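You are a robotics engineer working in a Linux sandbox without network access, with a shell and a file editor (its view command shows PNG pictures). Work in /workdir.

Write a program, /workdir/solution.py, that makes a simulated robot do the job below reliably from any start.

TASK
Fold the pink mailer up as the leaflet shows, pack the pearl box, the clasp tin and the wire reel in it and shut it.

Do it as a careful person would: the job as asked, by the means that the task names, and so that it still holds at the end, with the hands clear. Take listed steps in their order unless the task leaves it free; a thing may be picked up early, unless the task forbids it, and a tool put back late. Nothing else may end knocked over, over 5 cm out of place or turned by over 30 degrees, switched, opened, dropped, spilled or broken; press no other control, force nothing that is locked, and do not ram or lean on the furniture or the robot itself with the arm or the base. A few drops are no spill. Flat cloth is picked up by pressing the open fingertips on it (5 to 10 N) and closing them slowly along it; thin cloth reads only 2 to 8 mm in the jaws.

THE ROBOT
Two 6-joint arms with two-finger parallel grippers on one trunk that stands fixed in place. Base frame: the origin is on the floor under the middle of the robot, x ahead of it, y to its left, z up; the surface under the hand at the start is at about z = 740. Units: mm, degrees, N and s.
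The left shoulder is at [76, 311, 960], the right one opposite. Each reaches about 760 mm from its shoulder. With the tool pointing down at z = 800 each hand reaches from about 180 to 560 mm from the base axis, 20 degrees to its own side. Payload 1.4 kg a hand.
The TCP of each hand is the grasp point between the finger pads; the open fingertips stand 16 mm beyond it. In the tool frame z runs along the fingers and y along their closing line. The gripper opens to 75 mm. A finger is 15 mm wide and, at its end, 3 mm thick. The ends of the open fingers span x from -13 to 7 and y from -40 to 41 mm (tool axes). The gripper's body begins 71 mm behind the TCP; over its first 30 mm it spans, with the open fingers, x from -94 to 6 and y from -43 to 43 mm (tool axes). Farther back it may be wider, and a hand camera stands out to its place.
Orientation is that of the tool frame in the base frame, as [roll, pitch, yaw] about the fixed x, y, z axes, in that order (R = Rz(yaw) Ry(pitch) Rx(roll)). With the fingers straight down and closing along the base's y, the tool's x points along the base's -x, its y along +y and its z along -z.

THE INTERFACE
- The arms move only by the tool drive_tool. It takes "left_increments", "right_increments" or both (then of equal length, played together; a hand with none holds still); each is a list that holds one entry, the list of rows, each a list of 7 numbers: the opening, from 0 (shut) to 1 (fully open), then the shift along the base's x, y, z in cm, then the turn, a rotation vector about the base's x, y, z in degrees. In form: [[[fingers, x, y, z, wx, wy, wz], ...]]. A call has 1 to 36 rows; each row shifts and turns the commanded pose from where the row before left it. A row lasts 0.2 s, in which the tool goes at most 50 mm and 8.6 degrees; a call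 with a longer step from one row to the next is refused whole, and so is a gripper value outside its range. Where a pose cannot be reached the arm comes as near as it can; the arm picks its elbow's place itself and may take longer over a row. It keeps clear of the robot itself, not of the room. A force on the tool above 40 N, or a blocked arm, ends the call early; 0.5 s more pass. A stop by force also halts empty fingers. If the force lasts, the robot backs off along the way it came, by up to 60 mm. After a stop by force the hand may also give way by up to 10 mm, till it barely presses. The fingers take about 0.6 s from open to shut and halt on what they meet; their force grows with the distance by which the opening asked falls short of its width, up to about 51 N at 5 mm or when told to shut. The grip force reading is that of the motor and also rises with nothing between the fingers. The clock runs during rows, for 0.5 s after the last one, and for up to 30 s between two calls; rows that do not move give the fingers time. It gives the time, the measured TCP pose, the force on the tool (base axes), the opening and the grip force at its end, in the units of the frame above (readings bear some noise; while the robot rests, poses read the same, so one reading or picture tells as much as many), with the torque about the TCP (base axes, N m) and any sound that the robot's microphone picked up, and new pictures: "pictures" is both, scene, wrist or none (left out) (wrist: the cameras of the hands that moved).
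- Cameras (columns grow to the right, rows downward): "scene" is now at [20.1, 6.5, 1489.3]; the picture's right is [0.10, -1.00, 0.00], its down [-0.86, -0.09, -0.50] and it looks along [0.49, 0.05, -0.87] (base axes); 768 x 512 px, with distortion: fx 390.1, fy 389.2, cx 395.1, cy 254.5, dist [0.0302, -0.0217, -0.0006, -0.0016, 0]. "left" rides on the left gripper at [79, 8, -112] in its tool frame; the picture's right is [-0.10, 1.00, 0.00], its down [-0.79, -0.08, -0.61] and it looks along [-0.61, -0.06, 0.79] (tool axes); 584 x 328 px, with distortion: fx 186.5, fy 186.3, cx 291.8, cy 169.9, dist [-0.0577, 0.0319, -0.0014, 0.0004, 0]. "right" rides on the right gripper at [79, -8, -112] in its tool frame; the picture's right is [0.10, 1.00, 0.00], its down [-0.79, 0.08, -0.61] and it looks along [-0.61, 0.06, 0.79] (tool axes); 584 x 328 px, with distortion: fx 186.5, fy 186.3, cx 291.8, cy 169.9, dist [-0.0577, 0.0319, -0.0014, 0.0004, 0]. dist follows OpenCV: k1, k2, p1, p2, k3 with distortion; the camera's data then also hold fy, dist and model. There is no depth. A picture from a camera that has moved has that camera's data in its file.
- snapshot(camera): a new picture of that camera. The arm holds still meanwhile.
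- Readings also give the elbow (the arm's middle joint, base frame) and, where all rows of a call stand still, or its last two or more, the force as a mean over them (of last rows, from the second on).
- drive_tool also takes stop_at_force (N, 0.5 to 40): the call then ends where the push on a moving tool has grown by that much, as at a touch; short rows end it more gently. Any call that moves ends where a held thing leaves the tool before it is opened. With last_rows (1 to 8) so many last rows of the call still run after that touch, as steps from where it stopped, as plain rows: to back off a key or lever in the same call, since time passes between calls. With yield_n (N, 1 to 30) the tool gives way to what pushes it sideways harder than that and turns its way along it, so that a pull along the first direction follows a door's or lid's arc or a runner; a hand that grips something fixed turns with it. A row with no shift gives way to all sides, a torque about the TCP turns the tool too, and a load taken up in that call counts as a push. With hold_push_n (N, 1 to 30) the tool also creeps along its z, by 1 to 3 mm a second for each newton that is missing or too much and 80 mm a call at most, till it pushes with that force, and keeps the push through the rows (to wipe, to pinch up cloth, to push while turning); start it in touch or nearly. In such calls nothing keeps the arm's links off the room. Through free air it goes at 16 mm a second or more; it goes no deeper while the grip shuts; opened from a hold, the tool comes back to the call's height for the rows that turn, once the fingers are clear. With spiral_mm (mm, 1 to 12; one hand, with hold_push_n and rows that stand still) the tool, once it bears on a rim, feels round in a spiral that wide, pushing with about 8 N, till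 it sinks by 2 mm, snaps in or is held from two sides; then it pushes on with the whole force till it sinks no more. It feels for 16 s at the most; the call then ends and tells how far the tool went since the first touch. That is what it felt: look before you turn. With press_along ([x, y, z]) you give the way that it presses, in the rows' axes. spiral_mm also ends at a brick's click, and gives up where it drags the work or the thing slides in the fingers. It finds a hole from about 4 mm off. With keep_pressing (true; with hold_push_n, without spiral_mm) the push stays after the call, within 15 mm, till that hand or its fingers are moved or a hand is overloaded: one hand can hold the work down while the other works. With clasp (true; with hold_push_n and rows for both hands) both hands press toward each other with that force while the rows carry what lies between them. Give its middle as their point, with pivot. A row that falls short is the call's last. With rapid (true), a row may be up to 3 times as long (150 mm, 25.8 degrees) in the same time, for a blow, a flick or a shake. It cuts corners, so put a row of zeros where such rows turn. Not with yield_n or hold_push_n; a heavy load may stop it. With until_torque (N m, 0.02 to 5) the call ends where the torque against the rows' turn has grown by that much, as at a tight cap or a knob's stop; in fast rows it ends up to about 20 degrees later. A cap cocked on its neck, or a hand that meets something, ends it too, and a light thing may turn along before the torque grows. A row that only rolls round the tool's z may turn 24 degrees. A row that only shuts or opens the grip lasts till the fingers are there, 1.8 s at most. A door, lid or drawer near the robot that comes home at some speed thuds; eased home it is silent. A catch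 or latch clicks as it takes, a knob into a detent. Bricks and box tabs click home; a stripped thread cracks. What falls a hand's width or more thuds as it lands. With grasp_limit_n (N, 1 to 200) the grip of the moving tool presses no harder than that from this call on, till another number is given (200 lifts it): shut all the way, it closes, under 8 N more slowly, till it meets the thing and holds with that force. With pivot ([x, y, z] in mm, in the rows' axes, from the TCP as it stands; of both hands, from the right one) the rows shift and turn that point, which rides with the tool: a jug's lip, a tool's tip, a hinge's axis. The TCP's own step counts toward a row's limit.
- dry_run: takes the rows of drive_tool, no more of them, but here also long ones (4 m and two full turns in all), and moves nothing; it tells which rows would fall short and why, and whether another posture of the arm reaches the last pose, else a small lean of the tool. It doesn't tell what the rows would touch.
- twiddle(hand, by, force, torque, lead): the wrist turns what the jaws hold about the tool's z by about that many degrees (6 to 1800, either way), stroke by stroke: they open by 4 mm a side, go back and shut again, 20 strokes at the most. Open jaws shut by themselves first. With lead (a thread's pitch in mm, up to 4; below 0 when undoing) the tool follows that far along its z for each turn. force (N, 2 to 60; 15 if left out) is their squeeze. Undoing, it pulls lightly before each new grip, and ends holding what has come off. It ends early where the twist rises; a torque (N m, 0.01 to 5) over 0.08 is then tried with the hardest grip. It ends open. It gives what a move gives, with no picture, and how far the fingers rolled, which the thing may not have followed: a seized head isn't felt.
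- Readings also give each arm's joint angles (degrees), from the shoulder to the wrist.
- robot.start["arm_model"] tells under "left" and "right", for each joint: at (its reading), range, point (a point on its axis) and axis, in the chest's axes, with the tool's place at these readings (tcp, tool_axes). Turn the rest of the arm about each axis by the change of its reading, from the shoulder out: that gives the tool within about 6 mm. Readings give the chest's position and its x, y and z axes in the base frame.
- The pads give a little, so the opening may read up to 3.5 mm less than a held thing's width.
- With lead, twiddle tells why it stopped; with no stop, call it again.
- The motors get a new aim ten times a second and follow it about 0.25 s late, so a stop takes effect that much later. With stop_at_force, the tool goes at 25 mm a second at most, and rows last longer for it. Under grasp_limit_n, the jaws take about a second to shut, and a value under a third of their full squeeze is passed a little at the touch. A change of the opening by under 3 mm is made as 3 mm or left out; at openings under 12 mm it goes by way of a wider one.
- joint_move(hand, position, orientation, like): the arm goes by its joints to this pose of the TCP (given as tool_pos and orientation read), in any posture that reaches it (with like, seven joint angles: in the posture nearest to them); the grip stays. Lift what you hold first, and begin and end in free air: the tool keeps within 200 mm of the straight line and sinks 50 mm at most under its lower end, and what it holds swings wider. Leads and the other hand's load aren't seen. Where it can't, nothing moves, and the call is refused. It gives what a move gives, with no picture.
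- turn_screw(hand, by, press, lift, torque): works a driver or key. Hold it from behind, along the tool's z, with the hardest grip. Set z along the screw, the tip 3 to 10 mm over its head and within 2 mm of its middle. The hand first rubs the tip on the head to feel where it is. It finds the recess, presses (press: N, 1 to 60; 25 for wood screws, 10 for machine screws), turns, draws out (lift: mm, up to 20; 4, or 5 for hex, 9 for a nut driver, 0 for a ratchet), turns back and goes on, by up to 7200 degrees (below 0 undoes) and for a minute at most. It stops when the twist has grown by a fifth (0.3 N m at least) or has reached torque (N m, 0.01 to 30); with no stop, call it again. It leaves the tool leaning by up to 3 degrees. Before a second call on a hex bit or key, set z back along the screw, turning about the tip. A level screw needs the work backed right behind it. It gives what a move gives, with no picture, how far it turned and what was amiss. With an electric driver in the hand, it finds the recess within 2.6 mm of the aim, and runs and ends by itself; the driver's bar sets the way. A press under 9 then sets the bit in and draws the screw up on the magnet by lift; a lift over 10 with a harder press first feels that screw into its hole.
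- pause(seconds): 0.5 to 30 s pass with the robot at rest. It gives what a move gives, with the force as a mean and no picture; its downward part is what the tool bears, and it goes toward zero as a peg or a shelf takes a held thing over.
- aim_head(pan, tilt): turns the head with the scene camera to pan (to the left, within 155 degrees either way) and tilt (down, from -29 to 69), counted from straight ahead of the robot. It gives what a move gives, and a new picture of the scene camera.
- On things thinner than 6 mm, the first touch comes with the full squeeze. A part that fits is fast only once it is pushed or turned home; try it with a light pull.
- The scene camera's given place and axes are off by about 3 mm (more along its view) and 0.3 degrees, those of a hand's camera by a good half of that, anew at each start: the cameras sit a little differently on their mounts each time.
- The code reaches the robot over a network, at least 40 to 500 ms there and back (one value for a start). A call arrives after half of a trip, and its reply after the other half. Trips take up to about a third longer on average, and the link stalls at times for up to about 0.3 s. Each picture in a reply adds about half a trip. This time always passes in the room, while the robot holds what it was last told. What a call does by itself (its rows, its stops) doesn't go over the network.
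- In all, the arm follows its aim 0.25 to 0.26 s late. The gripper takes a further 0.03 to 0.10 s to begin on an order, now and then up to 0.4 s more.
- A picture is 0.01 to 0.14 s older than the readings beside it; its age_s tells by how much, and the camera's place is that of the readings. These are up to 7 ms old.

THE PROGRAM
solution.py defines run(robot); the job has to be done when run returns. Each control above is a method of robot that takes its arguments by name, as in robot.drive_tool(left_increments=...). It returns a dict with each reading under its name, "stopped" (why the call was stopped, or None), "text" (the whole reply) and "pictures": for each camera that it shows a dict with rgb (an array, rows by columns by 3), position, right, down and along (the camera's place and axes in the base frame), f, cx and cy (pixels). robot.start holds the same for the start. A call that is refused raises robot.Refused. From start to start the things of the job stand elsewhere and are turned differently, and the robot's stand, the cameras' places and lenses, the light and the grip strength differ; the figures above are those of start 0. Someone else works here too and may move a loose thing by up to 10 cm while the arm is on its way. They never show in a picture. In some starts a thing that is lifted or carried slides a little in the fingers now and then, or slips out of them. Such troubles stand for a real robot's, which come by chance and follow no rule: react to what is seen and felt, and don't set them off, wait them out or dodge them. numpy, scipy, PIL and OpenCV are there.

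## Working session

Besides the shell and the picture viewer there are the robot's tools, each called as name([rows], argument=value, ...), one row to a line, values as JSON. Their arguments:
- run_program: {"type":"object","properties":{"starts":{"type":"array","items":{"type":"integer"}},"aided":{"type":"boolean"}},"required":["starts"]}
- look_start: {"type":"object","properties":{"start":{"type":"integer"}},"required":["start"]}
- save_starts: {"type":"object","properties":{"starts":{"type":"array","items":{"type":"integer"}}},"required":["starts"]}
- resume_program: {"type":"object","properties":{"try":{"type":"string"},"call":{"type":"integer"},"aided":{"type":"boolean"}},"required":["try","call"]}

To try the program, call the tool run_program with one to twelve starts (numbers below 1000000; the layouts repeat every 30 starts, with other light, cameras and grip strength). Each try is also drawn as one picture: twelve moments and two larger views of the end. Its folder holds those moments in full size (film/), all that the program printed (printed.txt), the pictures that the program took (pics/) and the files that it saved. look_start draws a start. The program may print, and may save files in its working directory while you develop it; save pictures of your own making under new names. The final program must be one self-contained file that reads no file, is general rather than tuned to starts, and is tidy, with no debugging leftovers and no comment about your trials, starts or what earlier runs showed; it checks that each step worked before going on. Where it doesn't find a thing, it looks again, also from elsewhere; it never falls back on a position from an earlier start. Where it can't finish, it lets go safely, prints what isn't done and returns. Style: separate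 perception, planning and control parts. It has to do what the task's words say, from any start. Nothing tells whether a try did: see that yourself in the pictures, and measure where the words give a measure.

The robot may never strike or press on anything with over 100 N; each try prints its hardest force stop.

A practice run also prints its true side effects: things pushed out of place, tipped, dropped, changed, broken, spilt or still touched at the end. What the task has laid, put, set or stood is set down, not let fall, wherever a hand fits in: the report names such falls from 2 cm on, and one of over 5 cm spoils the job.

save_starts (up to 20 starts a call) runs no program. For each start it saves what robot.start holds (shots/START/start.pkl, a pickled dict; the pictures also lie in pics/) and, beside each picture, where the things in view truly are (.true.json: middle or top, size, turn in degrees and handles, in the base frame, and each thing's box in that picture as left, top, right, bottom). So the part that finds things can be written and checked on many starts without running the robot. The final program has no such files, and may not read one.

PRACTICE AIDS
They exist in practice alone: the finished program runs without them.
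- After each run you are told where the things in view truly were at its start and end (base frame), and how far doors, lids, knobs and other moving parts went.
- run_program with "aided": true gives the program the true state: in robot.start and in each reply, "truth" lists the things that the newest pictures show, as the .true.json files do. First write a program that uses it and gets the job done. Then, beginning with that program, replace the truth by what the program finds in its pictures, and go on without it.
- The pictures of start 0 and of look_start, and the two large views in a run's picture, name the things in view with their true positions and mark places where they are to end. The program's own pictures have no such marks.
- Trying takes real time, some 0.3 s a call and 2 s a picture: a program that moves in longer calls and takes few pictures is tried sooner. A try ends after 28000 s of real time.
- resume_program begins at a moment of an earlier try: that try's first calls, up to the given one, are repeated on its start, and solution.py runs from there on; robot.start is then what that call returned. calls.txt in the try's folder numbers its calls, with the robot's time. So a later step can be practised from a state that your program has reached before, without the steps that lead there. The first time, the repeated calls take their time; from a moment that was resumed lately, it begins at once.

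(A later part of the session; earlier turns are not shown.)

```bash
cd /workdir; cut -c1-220 runs/074_start8/printed.txt | head -70; ls runs | tail -5; ls runs/074_start8/pics | head -50
```

```text
pearl box [ 48. 298.  50.  12.  19.]
miss [-2.   0.5  4.1]
up 48.0 [ 0.7 -0.6  1.5]
pearl box [  1. -11.  57.   0.  72.]
miss [-1.2 -1.1  4.6]
up 45.3 [-1.6 -0.4  1. ]
364 placed: l [0.3 8.3 8.7] e[0.3 0.6 0.9] r[-0.   0.3 -0.2] F[ 1.1  0.9 -0.8] g45.3 
      439 -4 -86 0 BW89 FW89 LBE90? LFE90? LIW98 LOW90 LWT81 RBE90? RFE90? RIW99 RLW-3 ROW90 RWT80
pearl box [-0.6  6.1 11. ] -176.0 0
clasp tin [ 0.  0. 74.  0. 54.]
miss [-2.1  0.4  0.3]
up 42.2 [ 0.3 -0.   1.4]
378 placed: l [-50.3   2.8  13.9] e[-0.7 -0.2  2.2] r[-0.1  0.  -0.2] F[-0.2  0.7  0.4] g42.2 
      439 -4 -86 0 BW89 FW89 LBE90? LFE90? LIW98 LOW90 LWT81 RBE90? RFE90? RIW99 RLW-3? ROW90 RWT80
clasp tin [-47.2  -1.7  11. ] 67.0 0
wire reel [ 0.  0. 74.  0. 60.]
miss [ 1.5 -0.7  2.7]
up 46.9 [ 3.  -1.9  0.6]
392 placed: r [53.   3.4 12.5] e[1.4 0.5 0.8] r[-0.2  0.2  0.1] F[-1.   1.9  0.4] g46.6 
      437 -4 -86 0 BW89 FW89 LBE90? LFE90? LIW98 LOW90 LWT81 RBE90? RFE90? RIW99 RLW-3 ROW90 RWT80
wire reel [52.2  1.4 11. ] 136.0 0
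CKPT packed 397
406 front: l [-39.6 -57.3  38.9] e[-1.6 -0.3 -1.1] r[-0.   0.4 -0.3] F[-0.3  0.2 -6. ] g2.4 
      411 1 -90 0 BW89 FW90 LBE90? LFE90? LIW98 LOW90 LWT81 RBE90? RFE90? RIW99 RLW-3 ROW90 RWT81
414 grip: r [ 61.3  64.5 213.9] e[-0.7  1.1  2. ] r[ 0.2 -0.  -0. ] F[-0.6 -0.2 -1.2] g2.2 
      411 2 -90 0 BW89 FW90 LBE90? LFE90? LIW98 LOW90 LWT81 lid-3 RBE90? RFE90? RIW99 RLW-3 ROW90? RWT81 tuck2
419 held: r [ 61.8  69.  162.6] e[-0.2 -1.4 -0.1] r[ 0.9 -0.1  0.8] F[-2.5  3.7 -3.8] g2.2 l [-39.6 -57.3  39.5] e[-1.6 -0.3 -0.5] r[ 0.1  0.2 -0.5] F[-1.1 -1.5 -7.4] g2.4 
      411 2 -90 0 BW84 FW89 LBE90? LFE90? LIW98 LOW90 LWT81 lid-20 RBE90? RFE90? RIW99 RLW-3 ROW90 RWT81 tuck116
422 fwd: r [ 62.2  -2.4 183.3] e[0.2 2.3 3.4] r[ 1.4 -0.3  0.5] F[-0.2 -2.5  0.9] g2.0 
      411 2 -90 1 BW91 FW90 LBE90? LFE90? LIW98 LOW90 LWT81 lid6 RBE90? RFE90? RIW99 RLW-3 ROW90 RWT81 tuck69
424 off: r [140.   -6.5 200.8] e[-0.8  1.  -0.5] r[ 0.  -0.5 -0.2] F[ 0.9 -1.8  1.6] g29.9 
      411 2 -90 0 BW91 FW90 LBE90? LFE90? LIW98 LOW90 LWT81 RBE90? RFE90? RIW99 RLW-3 ROW90 RWT81 tuck67
CKPT curled 424
430 90: r [ 99.5  66.4 125.4] e[ 6.5 13.2  0.6] r[ 3.3 -1.1 -0.6] F[-3.6 -2.1 -0.7] g57.9 
      411 2 -90 2 BW91 FW91 LBE90? LFE90? LIW98 LOW90 LWT81 lid10 RBE90? RFE90? RIW99 RLW22 ROW90 RWT81 tuck67
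432 138: r [ 68.   59.  124.5] e[ 5.3 11.4 -0.2] r[ 2.2 -1.  -1.2] F[-4.  -1.5 -1.9] g26.8 
      410 3 -90 1 BW91 FW91 LBE90? LFE90? LIW98 LOW90 LWT81 lid12 RBE90? RFE90? RIW99 RLW25 ROW90 RWT81 tuck66
435 off: r [171.   57.3 134.2] e[-0.3 -1.8 -0.6] r[-0.3 -0.3  0.1] F[ 0.7  1.4 -0.8] g58.3 
      406 0 -92 0 BW91 FW90 LBE90? LFE90? LIW98 LOW90 LWT81 RBE90? RFE90? RIW99 RLW4 ROW90 RWT81 tuck66?
CKPT right wing 440
452 front: r [ 38.9 -58.2  36.9] e[ 0.9 -1.2 -3.1] r[-0.2 -0.2  0.1] F[ 1.8  0.6 -7.6] g2.4 
      410 0 -90 0 BW91 FW90 LBE90? LFE90? LIW98 LOW90 LWT81 RBE90? RFE90? RIW99 RLW4 ROW90 RWT81 tuck66
456 90: l [-97.6  67.8 127.9] e[-4.6 17.2  4.6] r[4.7 0.7 0.9] F[ 3.8 -2.5  0.3] g57.9 
      409 0 -90 1 BW91 FW91 LBE90? LFE90? LIW98 LLW20 LOW90 LWT81 lid12 RBE90? RFE90? RIW99 RLW4 ROW90 RWT81 tuck66
458 138: l [-68.3  58.9 128.8] e[-5.7 13.9  5.2] r[3.4 0.6 2.1] F[ 3.3 -0.9 -2.6] g26.6 
      408 0 -90 0 BW91 FW91 LBE90? LFE90? LIW98 LLW27 LOW90 LWT81 lid14 RBE90? RFE90? RIW99 RLW4? ROW90 RWT81 tuck65
461 off: l [-171.    56.9  134.5] e[0.2 0.4 1.1] r[ 0.3 -0.5  0. ] F[-1.7  2.4  0.1] g58.3 
      404 2 -88 0 BW91 FW91 LBE90? LFE90? LIW98 LLW12 LOW90 LWT81 lid2 RBE90? RFE90? RIW99 RLW4 ROW90 RWT81 tuck65?
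CKPT left wing 465
472 ready: l [-26.8  68.7  52. ] e[1.2 2.7 2. ] r[ 0.3 -0.   0.1] F[ 0.   1.8 -0.6] g0.0 r [-28.7  26.3 202.8] e[-0.7 -0.5 -0.3] r[-0.1 -0.2 -0.1] F[-0.9  0.9 -0.2] g0.0 
      406 2 -89 0 BW91 FW91 LBE90? LFE90? LIW98 LLW12 LOW90 LWT81 lid2 RBE90? RFE90? RIW99 RLW4? ROW90 RWT81 tuck63
474 12 72: l [-27.4  64.   48.4] e[ 0.6  1.  -1.6] r[-0.4  0.2 -0. ] F[-0.  -1.2  1.3] g0.0 r [-25.9   7.  177.5] e[ 2.1  2.3 -4.7] r[-0.5 -0.6 -0.4] F[ 1.7 -1.6 -3. ] g0.0 
      406 2 -89 0 BW91 FW91 LBE90? LFE90? LIW98 LLW12 LOW90 LWT81 lid7 RBE90? RFE90? RIW99 RLW4? ROW90 RWT81 tuck81
476 25 80: l [-26.3  61.6  49.3] e[ 1.7 -1.4 -0.7] r[-0.8 -0.2 -0.3] F[-0.2 -5.3  1.2] g0.0 r [-26.1 -10.8 162.9] e[1.9 9.5 0.8] r[ 1.4 -0.5 -1.5] F[ 2.1 -3.1 -3.4] g0.0 
      405 2 -89 0 BW91 FW91 LBE90? LFE90? LIW98 LLW12 LOW90 LWT81 lid15 RBE90? RFE90? RIW99 RLW4 ROW90? RWT81 tuck90
478 38 94: l [-26.   60.5  48.8] e[ 2.  -2.5 -1.2] r[-1.2 -0.1 -0.4] F[ 0.1 -1.8 -0.4] g0.0 r [-25.6 -22.5 140.8] e[ 2.4 14.   7. ] r[ 2.5  0.2 -2.2] F[ 1.8 -1.4 -3.9] g0.0 
      404 2 -88 0 BW91 FW91 LBE90? LFE90? LIW98 LLW12 LOW90 LWT81 lid20 RBE90? RFE90? RIW99 RLW4 ROW90? RWT81 tuck110
480 48 109: l [-24.9  46.8  45.7] e[  3.1 -16.2  -4.3] r[-4.1 -0.  -1. ] F[ 0.5 -0.5  0.6] g0.0 r [ -8.5 -30.9 101.3] e[19.5  9.  -8.7] r[ 0.1 -3.4 -3.2] F[ 0.6 -1.2 -0.7] g0.0 
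      392 2 -86 0 BW91 FW91 LBE90? LFE90? LIW98 LLW12 LOW90 LWT81 lid5 RBE90? RFE90? RIW99 RLW4? ROW90 RWT81 tuck68
482 56 114: l [-23.6  36.6  46.9] e[  4.4 -26.4  -3.1] r[-7.3 -0.1 -1.3] F[-0.1  1.1 -0.4] g0.0 r [-10.4 -27.4  92.2] e[17.6 14.9 -2.5] r[ 1.3 -2.2 -4.1] F[ 1.4 -1.  -0.5] g0.0 
      383 1 -82 0 BW91 FW91 LBE90? LFE90? LIW98 LLW12 LOW90 LWT81 lid5 RBE90? RFE90? RIW99 RLW4? ROW90 RWT81 tuck68
484 63 113: l [-22.9  36.2  48.2] e[  5.1 -26.8  -1.8] r[-7.4 -0.4 -1.4] F[-0.  -0.9  0.1] g0.0 r [-12.2 -30.3  84.2] e[15.8 15.5  1.9] r[ 1.9 -1.7 -4.3] F[ 1.4  0.3 -1.3] g0.0 
      382 1 -82 0 BW91 FW91 LBE90? LFE90? LIW98 LLW12 LOW90 LWT81 lid5 RBE90? RFE90? RIW99 RLW4? ROW90 RWT81 tuck68
486 69 108: l [-23.2  36.3  48.2] e[  4.8 -26.7  -1.8] r[-7.8 -0.1 -1.6] F[-0.4  1.3 -0.6] g0.0 r [-14.1 -33.2  75.8] e[13.9 17.   4. ] r[ 2.2 -1.  -4.2] F[ 0.6  0.2 -1.1] g0.0 
      382 1 -82 0 BW91 FW91 LBE90? LFE90? LIW98 LLW12 LOW90 LWT81 lid5 RBE90? RFE90? RIW99 RLW4? ROW90 RWT81 tuck68
489 settled: l [-23.2  36.4  48.3] e[  4.8 -26.6  -1.7] r[-7.8 -0.2 -1.6] F[-0.4  1.8  0.1] g0.0 r [-28.2 -50.4  71.2] e[-0.2 -0.2 -0.6] r[-0.3 -0.   0.4] F[1.2 0.1 1.1] g0.0 
      382 1 -82 0 BW91 FW91 LBE90? LFE90? LIW98 LLW12 LOW90 LWT81 lid5 RBE90? RFE90? RIW99 RLW4? ROW90 RWT81 tuck68
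CKPT in 489
070_start8
071_start8
072_start8
073_start8
074_start8
402_scene.json
402_scene.png
416_scene.json
416_scene.png
428_scene.json
428_scene.png
429_scene.json
429_scene.png
442_scene.json
442_scene.png
444_scene.json
444_scene.png
456_scene.json
456_scene.png
458_scene.json
458_scene.png
467_scene.json
467_scene.png
475_scene.json
475_scene.png
480_scene.json
480_scene.png
483_scene.json
483_scene.png
485_scene.json
485_scene.png
491_scene.json
491_scene.png
493_scene.json
493_scene.png
496_scene.json
496_scene.png
501_scene.json
501_scene.png
513_scene.json
513_scene.png
517_scene.json
517_scene.png
519_scene.json
519_scene.png
522_scene.json
522_scene.png
526_scene.json
526_scene.png
533_scene.json
533_scene.png
535_scene.json
535_scene.png
537_scene.json
537_scene.png
```

```bash
cd /workdir; cat src/a_geom.py src/b_arm.py src/c_mailer.py
```

```text
"""Folds a roll-end mailer from its flat blank, packs three things in it and shuts it.

Parts: geometry and models, perception, planning, control, and the job itself.
Units are mm, degrees and N. The mailer's own frame has X to the right of someone
who faces its front wall, Y towards the lid and Z up from the table.
"""
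from dataclasses import dataclass, field, replace

import cv2
import numpy as np
from scipy.ndimage import map_coordinates
from scipy.optimize import least_squares
from scipy.spatial.transform import Rotation

TABLE_Z = 740.0
LEFT, RIGHT = "left", "right"
SIDES = (LEFT, RIGHT)
SIGN = {LEFT: -1, RIGHT: 1}
OTHER = {LEFT: RIGHT, RIGHT: LEFT}
EX, EY, EZ = np.eye(3)


class Failure(Exception):
    """A step of the job cannot be finished."""


# ======================================================================================
# Geometry
# ======================================================================================

def vec(*values):
    return np.array(values, float)


def unit(v):
    v = np.asarray(v, float)
    return v / np.linalg.norm(v)


def sin(degrees):
    return np.sin(np.radians(degrees))


def cos(degrees):
    return np.cos(np.radians(degrees))


def wrap(degrees, period=360.0):
    return (degrees + period / 2) % period - period / 2


def turn(rotation_vector):
    """Rotation matrix of a rotation vector in degrees."""
    return cv2.Rodrigues(np.radians(np.asarray(rotation_vector, float)))[0]


def turn_vector(matrix):
    return Rotation.from_matrix(matrix).as_rotvec(degrees=True)


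def tool_axes(along, camera_side):
    """Tool orientation with the fingers pointing along a direction and the camera to one side."""
    z = unit(along)
    x = unit(np.asarray(camera_side, float) - z * (z @ camera_side))
    return np.column_stack([x, np.cross(z, x), z])


@dataclass
class Pose:
    p: np.ndarray
    R: np.ndarray = field(default_factory=lambda: np.eye(3))

    def __matmul__(self, other):
        return Pose(self.p + self.R @ other.p, self.R @ other.R)

    def inverse(self):
        return Pose(-self.R.T @ self.p, self.R.T)

    def apply(self, points):
        return np.asarray(points, float) @ self.R.T + self.p

    def shifted(self, offset):
        return Pose(self.p + offset, self.R)

    def turned(self, rotation_vector, about):
        R = turn(rotation_vector)
        return Pose(about + R @ (self.p - about), R @ self.R)

    def towards(self, other, share):
        return Pose(self.p + share * (other.p - self.p),
                    turn(share * turn_vector(other.R @ self.R.T)) @ self.R)


# ======================================================================================
# Model of an arm
# ======================================================================================

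JOINT_LOW = vec(-148, -88, 20, -88, 2, -118)
JOINT_HIGH = vec(173, 118, 175, 88, 178, 118)
JOINT_STIFFNESS = vec(80, 80, 80, 10, 10, 10) * 1000 * np.pi / 180    # N mm per degree
JOINT_FRICTION = vec(0.12, 0.37, 0.22, 0.29, 0.27, 0.2)                # degrees of lag
UNSEEN_FLEX = 0.06    # share of a joint's wind-up that lies beyond its motor's reading
UPPER_ARM, FOREARM, WRIST_LINK = 264.0, vec(-60, 0, 245), 74.0
WRIST_TO_TCP = vec(44.2, 0, 166.2)
TCP_TO_TIP = Pose(vec(3, 0, 15))
FULL_GAP = 75.0


class ArmModel:
    """Kinematics of one arm, as its motors read it and as it truly stands.

    The errors are six joint offsets, the shift and tilt of the arm's foot, and the
    shift and tilt of the hand camera on its mount.
    """

    ERROR_SPREAD = vec(1.2, 2, 2.5, 3, 2, 2, 5, 5, 4, 0.8, 0.8, 1.7, 1.7, 2.2, 0.2, 0.2)

    def __init__(self, side):
        self.sign = SIGN[side]
        self.foot = vec(60, -300 * self.sign, 960)
        self.errors = np.zeros(16)

    def chain(self, q):
        """Points on the six joint axes, the axes, and the TCP's pose."""
        R = turn(EZ * self.sign * q[0])
        shoulder, pitch_axis = self.foot + 20 * R[:, 0], R[:, 1]
        R = R @ turn(EY * q[1])
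        elbow = shoulder + UPPER_ARM * R[:, 2]
        R = R @ turn(EY * q[2])
        wrist = elbow + R @ FOREARM
        R = R @ turn(EY * q[3])
        knuckle, swing_axis = wrist + WRIST_LINK * R[:, 2], self.sign * R[:, 0]
        R = R @ turn(EX * self.sign * (q[4] - 90)) @ turn(EZ * self.sign * q[5])
        points = np.array([self.foot, shoulder, elbow, wrist, knuckle, knuckle])
        axes = np.array([self.sign * EZ, pitch_axis, pitch_axis, pitch_axis, swing_axis,
                         self.sign * R[:, 2]])
        return points, axes, Pose(knuckle + R @ WRIST_TO_TCP, R)

    def read_tcp(self, q):
        return self.chain(q)[2]

    def read_joints(self, tcp):
        """Joint angles for a TCP pose as it is read; a pose too far off gives a straight elbow."""
        knuckle = tcp.p - tcp.R @ WRIST_TO_TCP - self.foot
        heading = np.degrees(np.arctan2(knuckle[1], knuckle[0]))
        plane = turn(EZ * heading)
        along = plane.T @ tcp.R[:, 2]
        pitch = np.degrees(np.arctan2(along[0], along[2])) % 360
        swing = -np.degrees(np.arcsin(np.clip(along[1], -1, 1)))
        wrist = plane.T @ knuckle - 20 * EX - WRIST_LINK * vec(sin(pitch), 0, cos(pitch))
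        forearm = np.linalg.norm(FOREARM)
        bend = np.arccos(np.clip((wrist @ wrist - UPPER_ARM ** 2 - forearm ** 2)
                                 / (2 * UPPER_ARM * forearm), -1, 1))
        shoulder = np.degrees(np.arctan2(wrist[0], wrist[2])
                              - np.arctan2(forearm * np.sin(bend), UPPER_ARM + forearm * np.cos(bend)))
        elbow = np.degrees(bend + np.arctan2(-FOREARM[0], FOREARM[2]))
        roll = (plane @ turn(EY * pitch) @ turn(EX * swing)).T @ tcp.R
        return vec(self.sign * heading, shoulder, elbow, pitch - shoulder - elbow,
                   90 + self.sign * swing, self.sign * np.degrees(np.arctan2(roll[1, 0], roll[0, 0])))

    def footing(self, errors):
        tilt = turn([errors[9], errors[10], 0])
        return Pose(self.foot + errors[6:9] - tilt @ self.foot, tilt)

    def tip(self, q, errors=None):
        """True pose of the point between the fingertips at these joint readings."""
        errors = self.errors if errors is None else errors
        return self.footing(errors) @ self.read_tcp(q + errors[:6]) @ TCP_TO_TIP

    def joints(self, tip):
        """Joint readings at which the fingertips truly have this pose."""
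        tcp = self.footing(self.errors).inverse() @ tip @ TCP_TO_TIP.inverse()
        return self.read_joints(tcp) - self.errors[:6]

    def camera(self, q, mount, errors=None):
        """True pose of the hand camera, whose given pose in the tool's frame is mount."""
        errors = self.errors if errors is None else errors
        true_mount = Pose(mount.p + errors[11:14], mount.R @ turn([errors[14], errors[15], 0]))
        return self.tip(q, errors) @ TCP_TO_TIP.inverse() @ true_mount

    def margin(self, tip):
        """Degrees that the joints have left to their limits at this pose."""
        q = self.joints(tip)
        return min((q - JOINT_LOW).min(), (JOINT_HIGH - q).min())

    def jacobian(self, q, point):
        """Shift of a point on the tool (mm) and turn of the tool per degree of each joint."""
        points, axes, _ = self.chain(q)
        return np.vstack([np.radians(np.cross(axes, point - points)).T, axes.T])

    def wind_up(self, q, force, point):
        """How far the soft joints must be aimed past q to exert this force at this point."""
        return np.degrees(self.jacobian(q, point)[:3].T @ force) / JOINT_STIFFNESS


# ======================================================================================
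# Model of the mailer
# ======================================================================================

CARD = 3.0
HALF_WIDTH, HALF_DEPTH, WALL = 98.2, 56.5, 63.0
FRONT, BACK = "front", "back"
END_SIGN = {FRONT: -1, BACK: 1}


@dataclass
class Panel:
    """A panel of the flat blank: it hangs on its parent by a crease and reaches outward from it."""
    parent: str
    crease: np.ndarray
    outward: np.ndarray
    outline: np.ndarray

    @property
    def axis(self):
        return np.cross(self.outward, EZ)

    @property
    def length(self):
        return ((self.outline - self.crease) @ self.outward).max()


def blank_panels():
    def panel(parent, crease, outward, outline):
        return Panel(parent, vec(*crease, 0), outward, np.array([(x, y, 0.0) for x, y in outline]))

    def mirrored(half):
        return half + [(-x, y) for x, y in half[::-1]]

    notch = [(11.5 * sin(a), -119.5 + 11.5 * cos(a)) for a in (12, 38, 64, 90)]
    corner = [(63 + 20 * cos(a), 266 + 20 * sin(a)) for a in np.linspace(0, 90, 5)]
    ear = [(95, 58.5), (143, 58.5), (147, 62), (147, 104), (124, 118), (95, 118)]
    panels = {
        "base": panel(None, (0, 0), EY, mirrored([(98.2, -56.5), (98.2, 56.5)])),
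        "front wall": panel("base", (0, -56.5), -EY, mirrored(notch + [(95, -119.5), (95, -56.5)])),
        "back wall": panel("base", (0, 56.5), EY, mirrored([(95, 56.5), (95, 119.5)])),
        "lid": panel("back wall", (0, 119.5), EY, mirrored([(87, 119.5), (87, 229)])),
        "tuck": panel("lid", (0, 229), EY, mirrored([(83, 229)] + corner))}
    for side, sign in SIGN.items():
        for name, parent, crease, outline in (
                ("front ear", "front wall", (95, -88), [(x, -y) for x, y in ear[::-1]]),
                ("back ear", "back wall", (95, 88), ear),
                ("outer wall", "base", (98.2, 0),
                 [(98.2, -57.5), (161.2, -57.5), (161.2, 57.5), (98.2, 57.5)]),
                ("wall top", side + " outer wall", (161.2, 0),
                 [(161.2, -57.5), (168.1, -54), (168.1, 54), (161.2, 57.5)]),
                ("inner wall", side + " wall top", (168.1, 0),
                 [(168.1, -54), (230, -52), (230, 52), (168.1, 54)]),
                ("lid wing", "lid", (87, 190),
                 [(87, 122), (100, 126), (114, 136), (127, 152), (137, 173), (138, 207), (87, 224)])):
            panels[f"{side} {name}"] = panel(parent, (sign * crease[0], crease[1]), sign * EX,
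                                             [(sign * x, y) for x, y in outline[::sign]])
    return panels


PANELS = blank_panels()
CREASES = [name for name in PANELS if name != "base"]


@dataclass
class Mailer:
    """Where the mailer lies and how far each crease is folded."""
    frame: Pose
    angles: dict = field(default_factory=lambda: dict.fromkeys(CREASES, 0.0))

    def folded(self, angles):
        return Mailer(self.frame, {**self.angles, **angles})

    def placements(self):
        """For each panel, the pose that takes its middle plane from the blank to the mailer's frame."""
        poses = {"base": Pose(EZ * CARD / 2)}
        for name in CREASES:
            panel = PANELS[name]
            fold = Pose(np.zeros(3)).turned(panel.axis * self.angles[name], panel.crease)
            poses[name] = poses[panel.parent] @ fold
        return poses

    def face(self, name):
        """A panel's frame: at its crease, x along the crease, y outward, z the way it folds."""
        panel = PANELS[name]
        return self.placements()[name] @ Pose(panel.crease, np.column_stack([panel.axis, panel.outward, EZ]))
```

```bash
cd /workdir; cat src/f_control.py dev/h.py dev/mk.sh dev/e34.py
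```

```text
# ======================================================================================
# Control
# ======================================================================================

@dataclass
class Goal:
    """Where the fingertips are to be, how far apart, and the force that they are to exert.

    The force acts at `contact`, a point in the frame of the fingertips.
    """
    pose: Pose
    gap: float = 0.0
    force: np.ndarray = field(default_factory=lambda: np.zeros(3))
    contact: np.ndarray = field(default_factory=lambda: np.zeros(3))

    def towards(self, other, share):
        def mix(a, b):
            return a + share * (np.asarray(b, float) - a)
        return Goal(self.pose.towards(other.pose, share), other.gap,
                    mix(self.force, other.force), mix(self.contact, other.contact))

    def seen_from(self, frame):
        """This goal, given in a frame, in the coordinates that the frame is given in."""
        return replace(self, pose=frame @ self.pose, force=frame.R @ self.force)


class Hand:
    """State of one arm: what it was last told and what it last read."""

    MOST_LAG, MOST_TWIST = 106.0, 20.5    # aimed farther off than this, an arm counts as blocked

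    def __init__(self, side, reply):
        self.side = side
        self.model = ArmModel(side)
        self.read(reply)
        self.aim, self.trim = self.q.copy(), np.zeros(6)
        self.goal = Goal(self.tip, self.gap)

    def read(self, reply):
        orientation = Rotation.from_euler("xyz", reply[self.side + "_orientation"], degrees=True)
        self.tcp = Pose(vec(*reply[self.side + "_tool_pos"]), orientation.as_matrix())
        self.q = self.model.read_joints(self.tcp)
        self.gap = min(reply[self.side + "_finger_gap"], FULL_GAP)
        self.force = -vec(*reply[self.side + "_force"])

    @property
    def tip(self):
        return self.model.tip(self.q - UNSEEN_FLEX * (self.aim - self.q))

    def forget_aim(self):
        """After a stop the robot goes on from where it stands, not from where it was sent."""
        self.aim = self.q.copy()
        self.trim = np.zeros(6)
        self.goal = Goal(self.tip, self.goal.gap)

    def aim_for(self, goal):
        q = self.model.joints(goal.pose)
        wind_up = (1 + UNSEEN_FLEX) * self.model.wind_up(q, goal.force, goal.pose.apply(goal.contact))
        slack = self.model.read_tcp(q).inverse() @ self.model.read_tcp(q + wind_up)
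        wind_up /= max(1.0, np.linalg.norm(slack.p) / self.MOST_LAG,
                       np.linalg.norm(turn_vector(slack.R)) / self.MOST_TWIST)
        return np.clip(q + wind_up, JOINT_LOW + 2, JOINT_HIGH - 2)


class Motion:
    """Moves the two soft arms along goals for their true fingertips."""

    ROW_TIME, MAX_ROWS = 0.2, 36

    def __init__(self, robot):
        self.robot = robot
        self.hands = {side: Hand(side, robot.start) for side in SIDES}
        self.reply = robot.start

    def __getitem__(self, side):
        return self.hands[side]

    def _rows(self, hand, aims):
        """Rows of drive_tool that lead through these (joint aim, gap) pairs."""
        rows, before = [], hand.model.read_tcp(hand.aim)
        for q, gap in aims:
            after = hand.model.read_tcp(q)
            shift, spin = after.p - before.p, turn_vector(after.R @ before.R.T)
            parts = int(max(np.linalg.norm(shift) / 48, np.linalg.norm(spin) / 8.4)) + 1
            rows += [[float(v) for v in (gap / FULL_GAP, *shift / parts / 10, *spin / parts)]] * parts
            before = after
        return rows

    def _play(self, aims, rest=0, **options):
        rows = {side: self._rows(self[side], aims[side]) for side in aims}
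        count = max(len(r) for r in rows.values()) + rest
        for side, r in rows.items():
            r += [[r[-1][0]] + [0.0] * 6] * (count - len(r))
            self[side].aim = aims[side][-1][0]
        for first in range(0, count, self.MAX_ROWS):
            self.reply = self.robot.drive_tool(
                **{side + "_increments": [r[first:first + self.MAX_ROWS]] for side, r in rows.items()},
                **options)
            for hand in self.hands.values():
                hand.read(self.reply)
            if self.reply["stopped"] or "short" in self.reply["text"]:
                for side in SIDES if self.reply["stopped"] else rows:
                    self[side].forget_aim()
                return False
        return True

    def move(self, paths, speed=120.0, rest=0, keep_trim=False, **options):
        """Leads the hands along straight lines through lists of goals, in step with each other."""
        aims = {side: [] for side in paths}
        for index in range(max(len(goals) for goals in paths.values())):
            legs = {side: (self[side].goal, goals[min(index, len(goals) - 1)])
                    for side, goals in paths.items()}
            length = max(max(np.linalg.norm(b.pose.p - a.pose.p),
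                             3 * np.linalg.norm(turn_vector(b.pose.R @ a.pose.R.T)),
                             3 * np.linalg.norm(b.force - a.force)) for a, b in legs.values())
            count = int(length / (speed * self.ROW_TIME)) + 1
            for side, (a, b) in legs.items():
                aims[side] += [(self[side].aim_for(a.towards(b, (k + 1) / count)), b.gap)
                               for k in range(count)]
                self[side].goal = b
        for side, path in aims.items():
            hand, old_trim = self[side], self[side].trim
            if not keep_trim:
                last_leg = path[-1][0] - (path[-3][0] if len(path) > 2 else hand.aim - old_trim)
                hand.trim = JOINT_FRICTION * np.tanh(last_leg / 0.5)
            aims[side] = [(q + old_trim + (hand.trim - old_trim) * (k + 1) / len(path), gap)
                          for k, (q, gap) in enumerate(path)]
        return self._play(aims, rest, **options)

    def travel(self, goals, **options):
        """Takes the hands through free air to one goal each, joint by joint."""
        for _ in range(3):
            arrived = self._swing(goals, **options)
            astray = [side for side in goals if np.abs(self[side].aim - self[side].q).max() > 1.2]
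            for side in astray:
                self[side].forget_aim()
            if not arrived or not astray:
                break
        return arrived

    def _swing(self, goals, **options):
        ends = {side: self[side].aim_for(goal) for side, goal in goals.items()}
        count = int(max(np.linalg.norm((ends[side] - self[side].aim) * vec(1.4, 1.4, 1.3, 1.2, 1, 1))
                        for side in goals) / 7) + 2
        shares = np.linspace(0, 1, count + 1)[1:]
        shares = (shares + shares ** 2 * (3 - 2 * shares)) / 2
        aims = {}
        for side, goal in goals.items():
            hand, way = self[side], ends[side] - self[side].aim
            hand.goal, hand.trim = goal, JOINT_FRICTION * np.tanh(way / 0.5)
            aims[side] = [(hand.aim + s * (way + hand.trim), goal.gap) for s in shares]
        return self._play(aims, **options)

    def settle(self, *sides, tolerance=1.2, tries=3, ignore=None):
        """Trims the aims till the fingertips are at their goals, but for the direction `ignore`."""
        for _ in range(tries):
            aims = {}
            for side in sides:
                hand = self[side]
                tip, goal = hand.tip, hand.goal.pose
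                miss, twist = goal.p - tip.p, turn_vector(goal.R @ tip.R.T)
                if ignore is not None:
                    miss = miss - ignore * (miss @ ignore)
                if np.linalg.norm(miss) > tolerance or np.linalg.norm(twist) > tolerance:
                    step = hand.model.joints(Pose(tip.p + miss, goal.R)) - hand.model.joints(tip)
                    step *= min(1.0, 4.0 / np.abs(step).max())
                    hand.trim = hand.trim + step
                    aims[side] = [(hand.aim + step / 2, hand.goal.gap), (hand.aim + step, hand.goal.gap)]
            if not aims:
                return
            self._play(aims)

    def set_gap(self, gaps, limit=None):
        """Opens or shuts the fingers where the hands stand, and waits for them."""
        for side, gap in gaps.items():
            self[side].goal = replace(self[side].goal, gap=gap)
        options = {} if limit is None else {"grasp_limit_n": limit}
        self._play({side: [(self[side].aim, gap)] for side, gap in gaps.items()}, rest=3, **options)


import pickle, base64
np.set_printoptions(precision=1, suppress=True, linewidth=200)
def short(n):
    n=n[12:]
    return 'tuck' if 'tuck' in n else n
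def abbr(n): return ''.join(w[0] for w in n.split()).upper() if ' ' in n else n
def things(r):
    t=r.get('truth',[])
    return t['things'] if isinstance(t,dict) else t
class Spy:
    def __init__(s,robot,n=0): s.robot=robot; s.start=robot.start; s.Refused=robot.Refused; s.n=n; s.log=[]; s.tag=''; s.ang={}; s.items={}; s.fresh=set(); s.M=None; s.m=None; s.x=None; s.take(robot.start)
    def take(s,r):
        seen={}
        for x in things(r):
            if x['name']=='pink mailer': s.M=Pose(vec(*x['centre'][:2],740),turn(EZ*x['yaw'])); s.raw=(x['centre'],x['yaw'],x['tilt'])
            elif 'now' in x: s.ang[short(x['name'])]=x['now']; seen[short(x['name'])]=x
            elif 'pink' not in x['name']: s.items[x['name']]=x
        if not seen or s.M is None: return
        s.fresh=set(seen); ax=lambda n: s.M.R.T@vec(*seen[n]['axis'])
        def tilt(n,e):
            u=ax(n)*(-1 if 'right' in n else 1)*e; return np.degrees(np.arctan2(u[2],u[1]*e))
        def put(n,v):
            if n not in s.fresh and len(v): s.ang[n]=float(np.mean(v)); s.fresh.add(n)
        for end,e in END_SIGN.items(): put(end+' wall',[tilt(n,e) for n in seen if n.endswith(end+' ear')])
        if 'back wall' in s.fresh: put('lid',[wrap(tilt(n,1)-s.ang['back wall']) for n in seen if 'wing' in n])
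    def __getattr__(s,k):
        def f(**kw):
            r=getattr(s.robot,k)(**kw); s.n+=1; s.take(r)
            s.log.append(dict(n=s.n,tag=s.tag,call=k,r=dict(r),errors={h:s.m[h].model.errors.copy() for h in SIDES} if s.m else None,state=s.x.state() if s.x else None))
            odd=[x for x in r['text'].split('\n') if not x.startswith(('left_','right_','chest','head','time_s','left joints','right joints','stops so far'))]
            if odd and k!='snapshot': print('   !',s.n,' | '.join(odd)[:260])
            if r.get('stopped'): raise Failure('stopped')
            return r
        return f
    def save(s): pickle.dump(s.log,open('log.pkl','wb'))
class X:
    """experiment helper, all in the mailer frame"""
    def __init__(s,robot,start=None,state=None):
        s.spy=Spy(robot); s.m=Motion(s.spy); s.spy.m=s.m; s.M=s.spy.M; s.held=None; s.spy.x=s
        if state:
            d=pickle.loads(base64.b64decode(state)); s.spy.n=d['n']; s.spy.ang=dict(d['ang'],**s.spy.ang); s.M=Pose(*d['M']); s.spy.M=s.spy.M or s.M
            if 'held' in d: h,g,way=d['held']; s.held=(h,Goal(Pose(g[0],g[1]),*g[2:]),way)
            for h in SIDES:
                a=s.m[h]; a.model.errors,a.aim,a.trim,g=d[h]; a.goal=Goal(Pose(g[0],g[1]),*g[2:])
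        else:
            for h in SIDES: s.m[h].model.errors=np.array(CALIB[start][h]); s.m[h].forget_aim()
    def ckpt(s,name): print('CKPT',name,s.spy.n)
    def state(s):
        d=dict(n=s.spy.n,ang=s.spy.ang,M=(s.M.p,s.M.R))
        if s.held: h,g,way=s.held; d['held']=(h,(g.pose.p,g.pose.R,g.gap,g.force,g.contact),way)
        for h in SIDES: a=s.m[h]; g=a.goal; d[h]=(a.model.errors,a.aim,a.trim,(g.pose.p,g.pose.R,g.gap,g.force,g.contact))
        return base64.b64encode(pickle.dumps(d)).decode()
    def W(s,h,g):
        w=g.seen_from(s.M); mg=s.m[h].model.margin(w.pose)
        if mg<2: print('   MARGIN',h,g.pose.p,s.m[h].model.joints(w.pose))
        if mg<-6: raise Failure('margin')
        return w
    def move(s,left=None,right=None,**kw): return s.m.move({h:[s.W(h,g) for g in (p if isinstance(p,list) else [p])] for h,p in ((LEFT,left),(RIGHT,right)) if p is not None},**kw)
    def travel(s,left=None,right=None,**kw): return s.m.travel({h:s.W(h,g) for h,g in ((LEFT,left),(RIGHT,right)) if g is not None},**kw)
    def goal(s,h): return s.m[h].goal.seen_from(s.M.inverse())
    def tip(s,h): return s.M.inverse()@s.m[h].tip
    def sync(s): s.see(); s.M=s.spy.M
    def see(s,*cams):
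        for c in cams or ('scene',): s.spy.snapshot(camera=c)
    def show(s,tag,*hs):
        o=f'{s.spy.n} {tag}:'
        for h in hs:
            t=s.tip(h); g=s.goal(h); o+=f' {h[0]} {t.p} e{t.p-g.pose.p} r{turn_vector(t.R@g.pose.R.T)} F{s.M.R.T@s.m[h].force} g{s.m[h].gap}'
        print(o,'\n     ',*[int(v) for v in s.spy.raw[0][:2]],*[int(v) for v in s.spy.raw[1:]],' '.join(f'{abbr(k)}{v:.0f}'+'?'*(k not in s.spy.fresh) for k,v in sorted(s.spy.ang.items()) if abs(v)>1.5))
def park(x,*hs):
    x.m.travel({h:Goal(Pose(vec(270,-SIGN[h]*400,930),tool_axes(-EZ,-EX)),0) for h in hs})
# usage: mk.sh experiment.py [checkpoint file | run call]
cd /workdir
if [ -n "$3" ]; then python3 -c "
import pickle,glob
L=pickle.load(open(glob.glob('runs/$2_*/log.pkl')[0],'rb')); print([e for e in L if e['n']==$3][0]['state'],end='')" > /tmp/state.txt; F=/tmp/state.txt; else F=$2; fi
{ cat src/a_geom.py src/b_arm.py src/c_mailer.py src/f_control.py dev/h.py; echo "CALIB=$(cat dev/calib.txt)"; if [ -n "$F" ]; then echo "STATE='$(cat $F)'"; else echo STATE=None; fi; cat dev/steps.py dev/$1; } > solution.py
python3 -m py_compile solution.py
def run(robot):
    x=X(robot,8,STATE); T=station(412,0,-90)
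    try:
        x.sync()
        put(x,LEFT,pick(x,LEFT,'pearl box'),(500,440)); pick(x,LEFT,'pearl box',57); x.travel(left=gate(LEFT)); place(x,LEFT,'pearl box'); x.sync()
        x.travel(left=gate(LEFT)); pick(x,LEFT,'clasp tin',74); x.travel(left=gate(LEFT)); place(x,LEFT,'clasp tin'); x.travel(left=gate(LEFT)); x.sync()
        pick(x,RIGHT,'wire reel',74); x.travel(right=gate(RIGHT)); place(x,RIGHT,'wire reel'); x.travel(right=gate(RIGHT)); x.sync(); x.ckpt('packed')
        take_front(x,LEFT,to=T); curl(x); x.ckpt('curled'); fold_wing(x,RIGHT); x.travel(right=gate(RIGHT)); leave_front(x,LEFT); x.travel(left=gate(LEFT)); x.sync(); x.ckpt('right wing')
        take_front(x,RIGHT,to=T); fold_wing(x,LEFT); x.travel(left=gate(LEFT)); leave_front(x,RIGHT); x.sync(); x.ckpt('left wing')
        tuck_in(x); x.ckpt('in')
    except Failure as e: print('FAIL',e)
    finally: x.spy.save()
```

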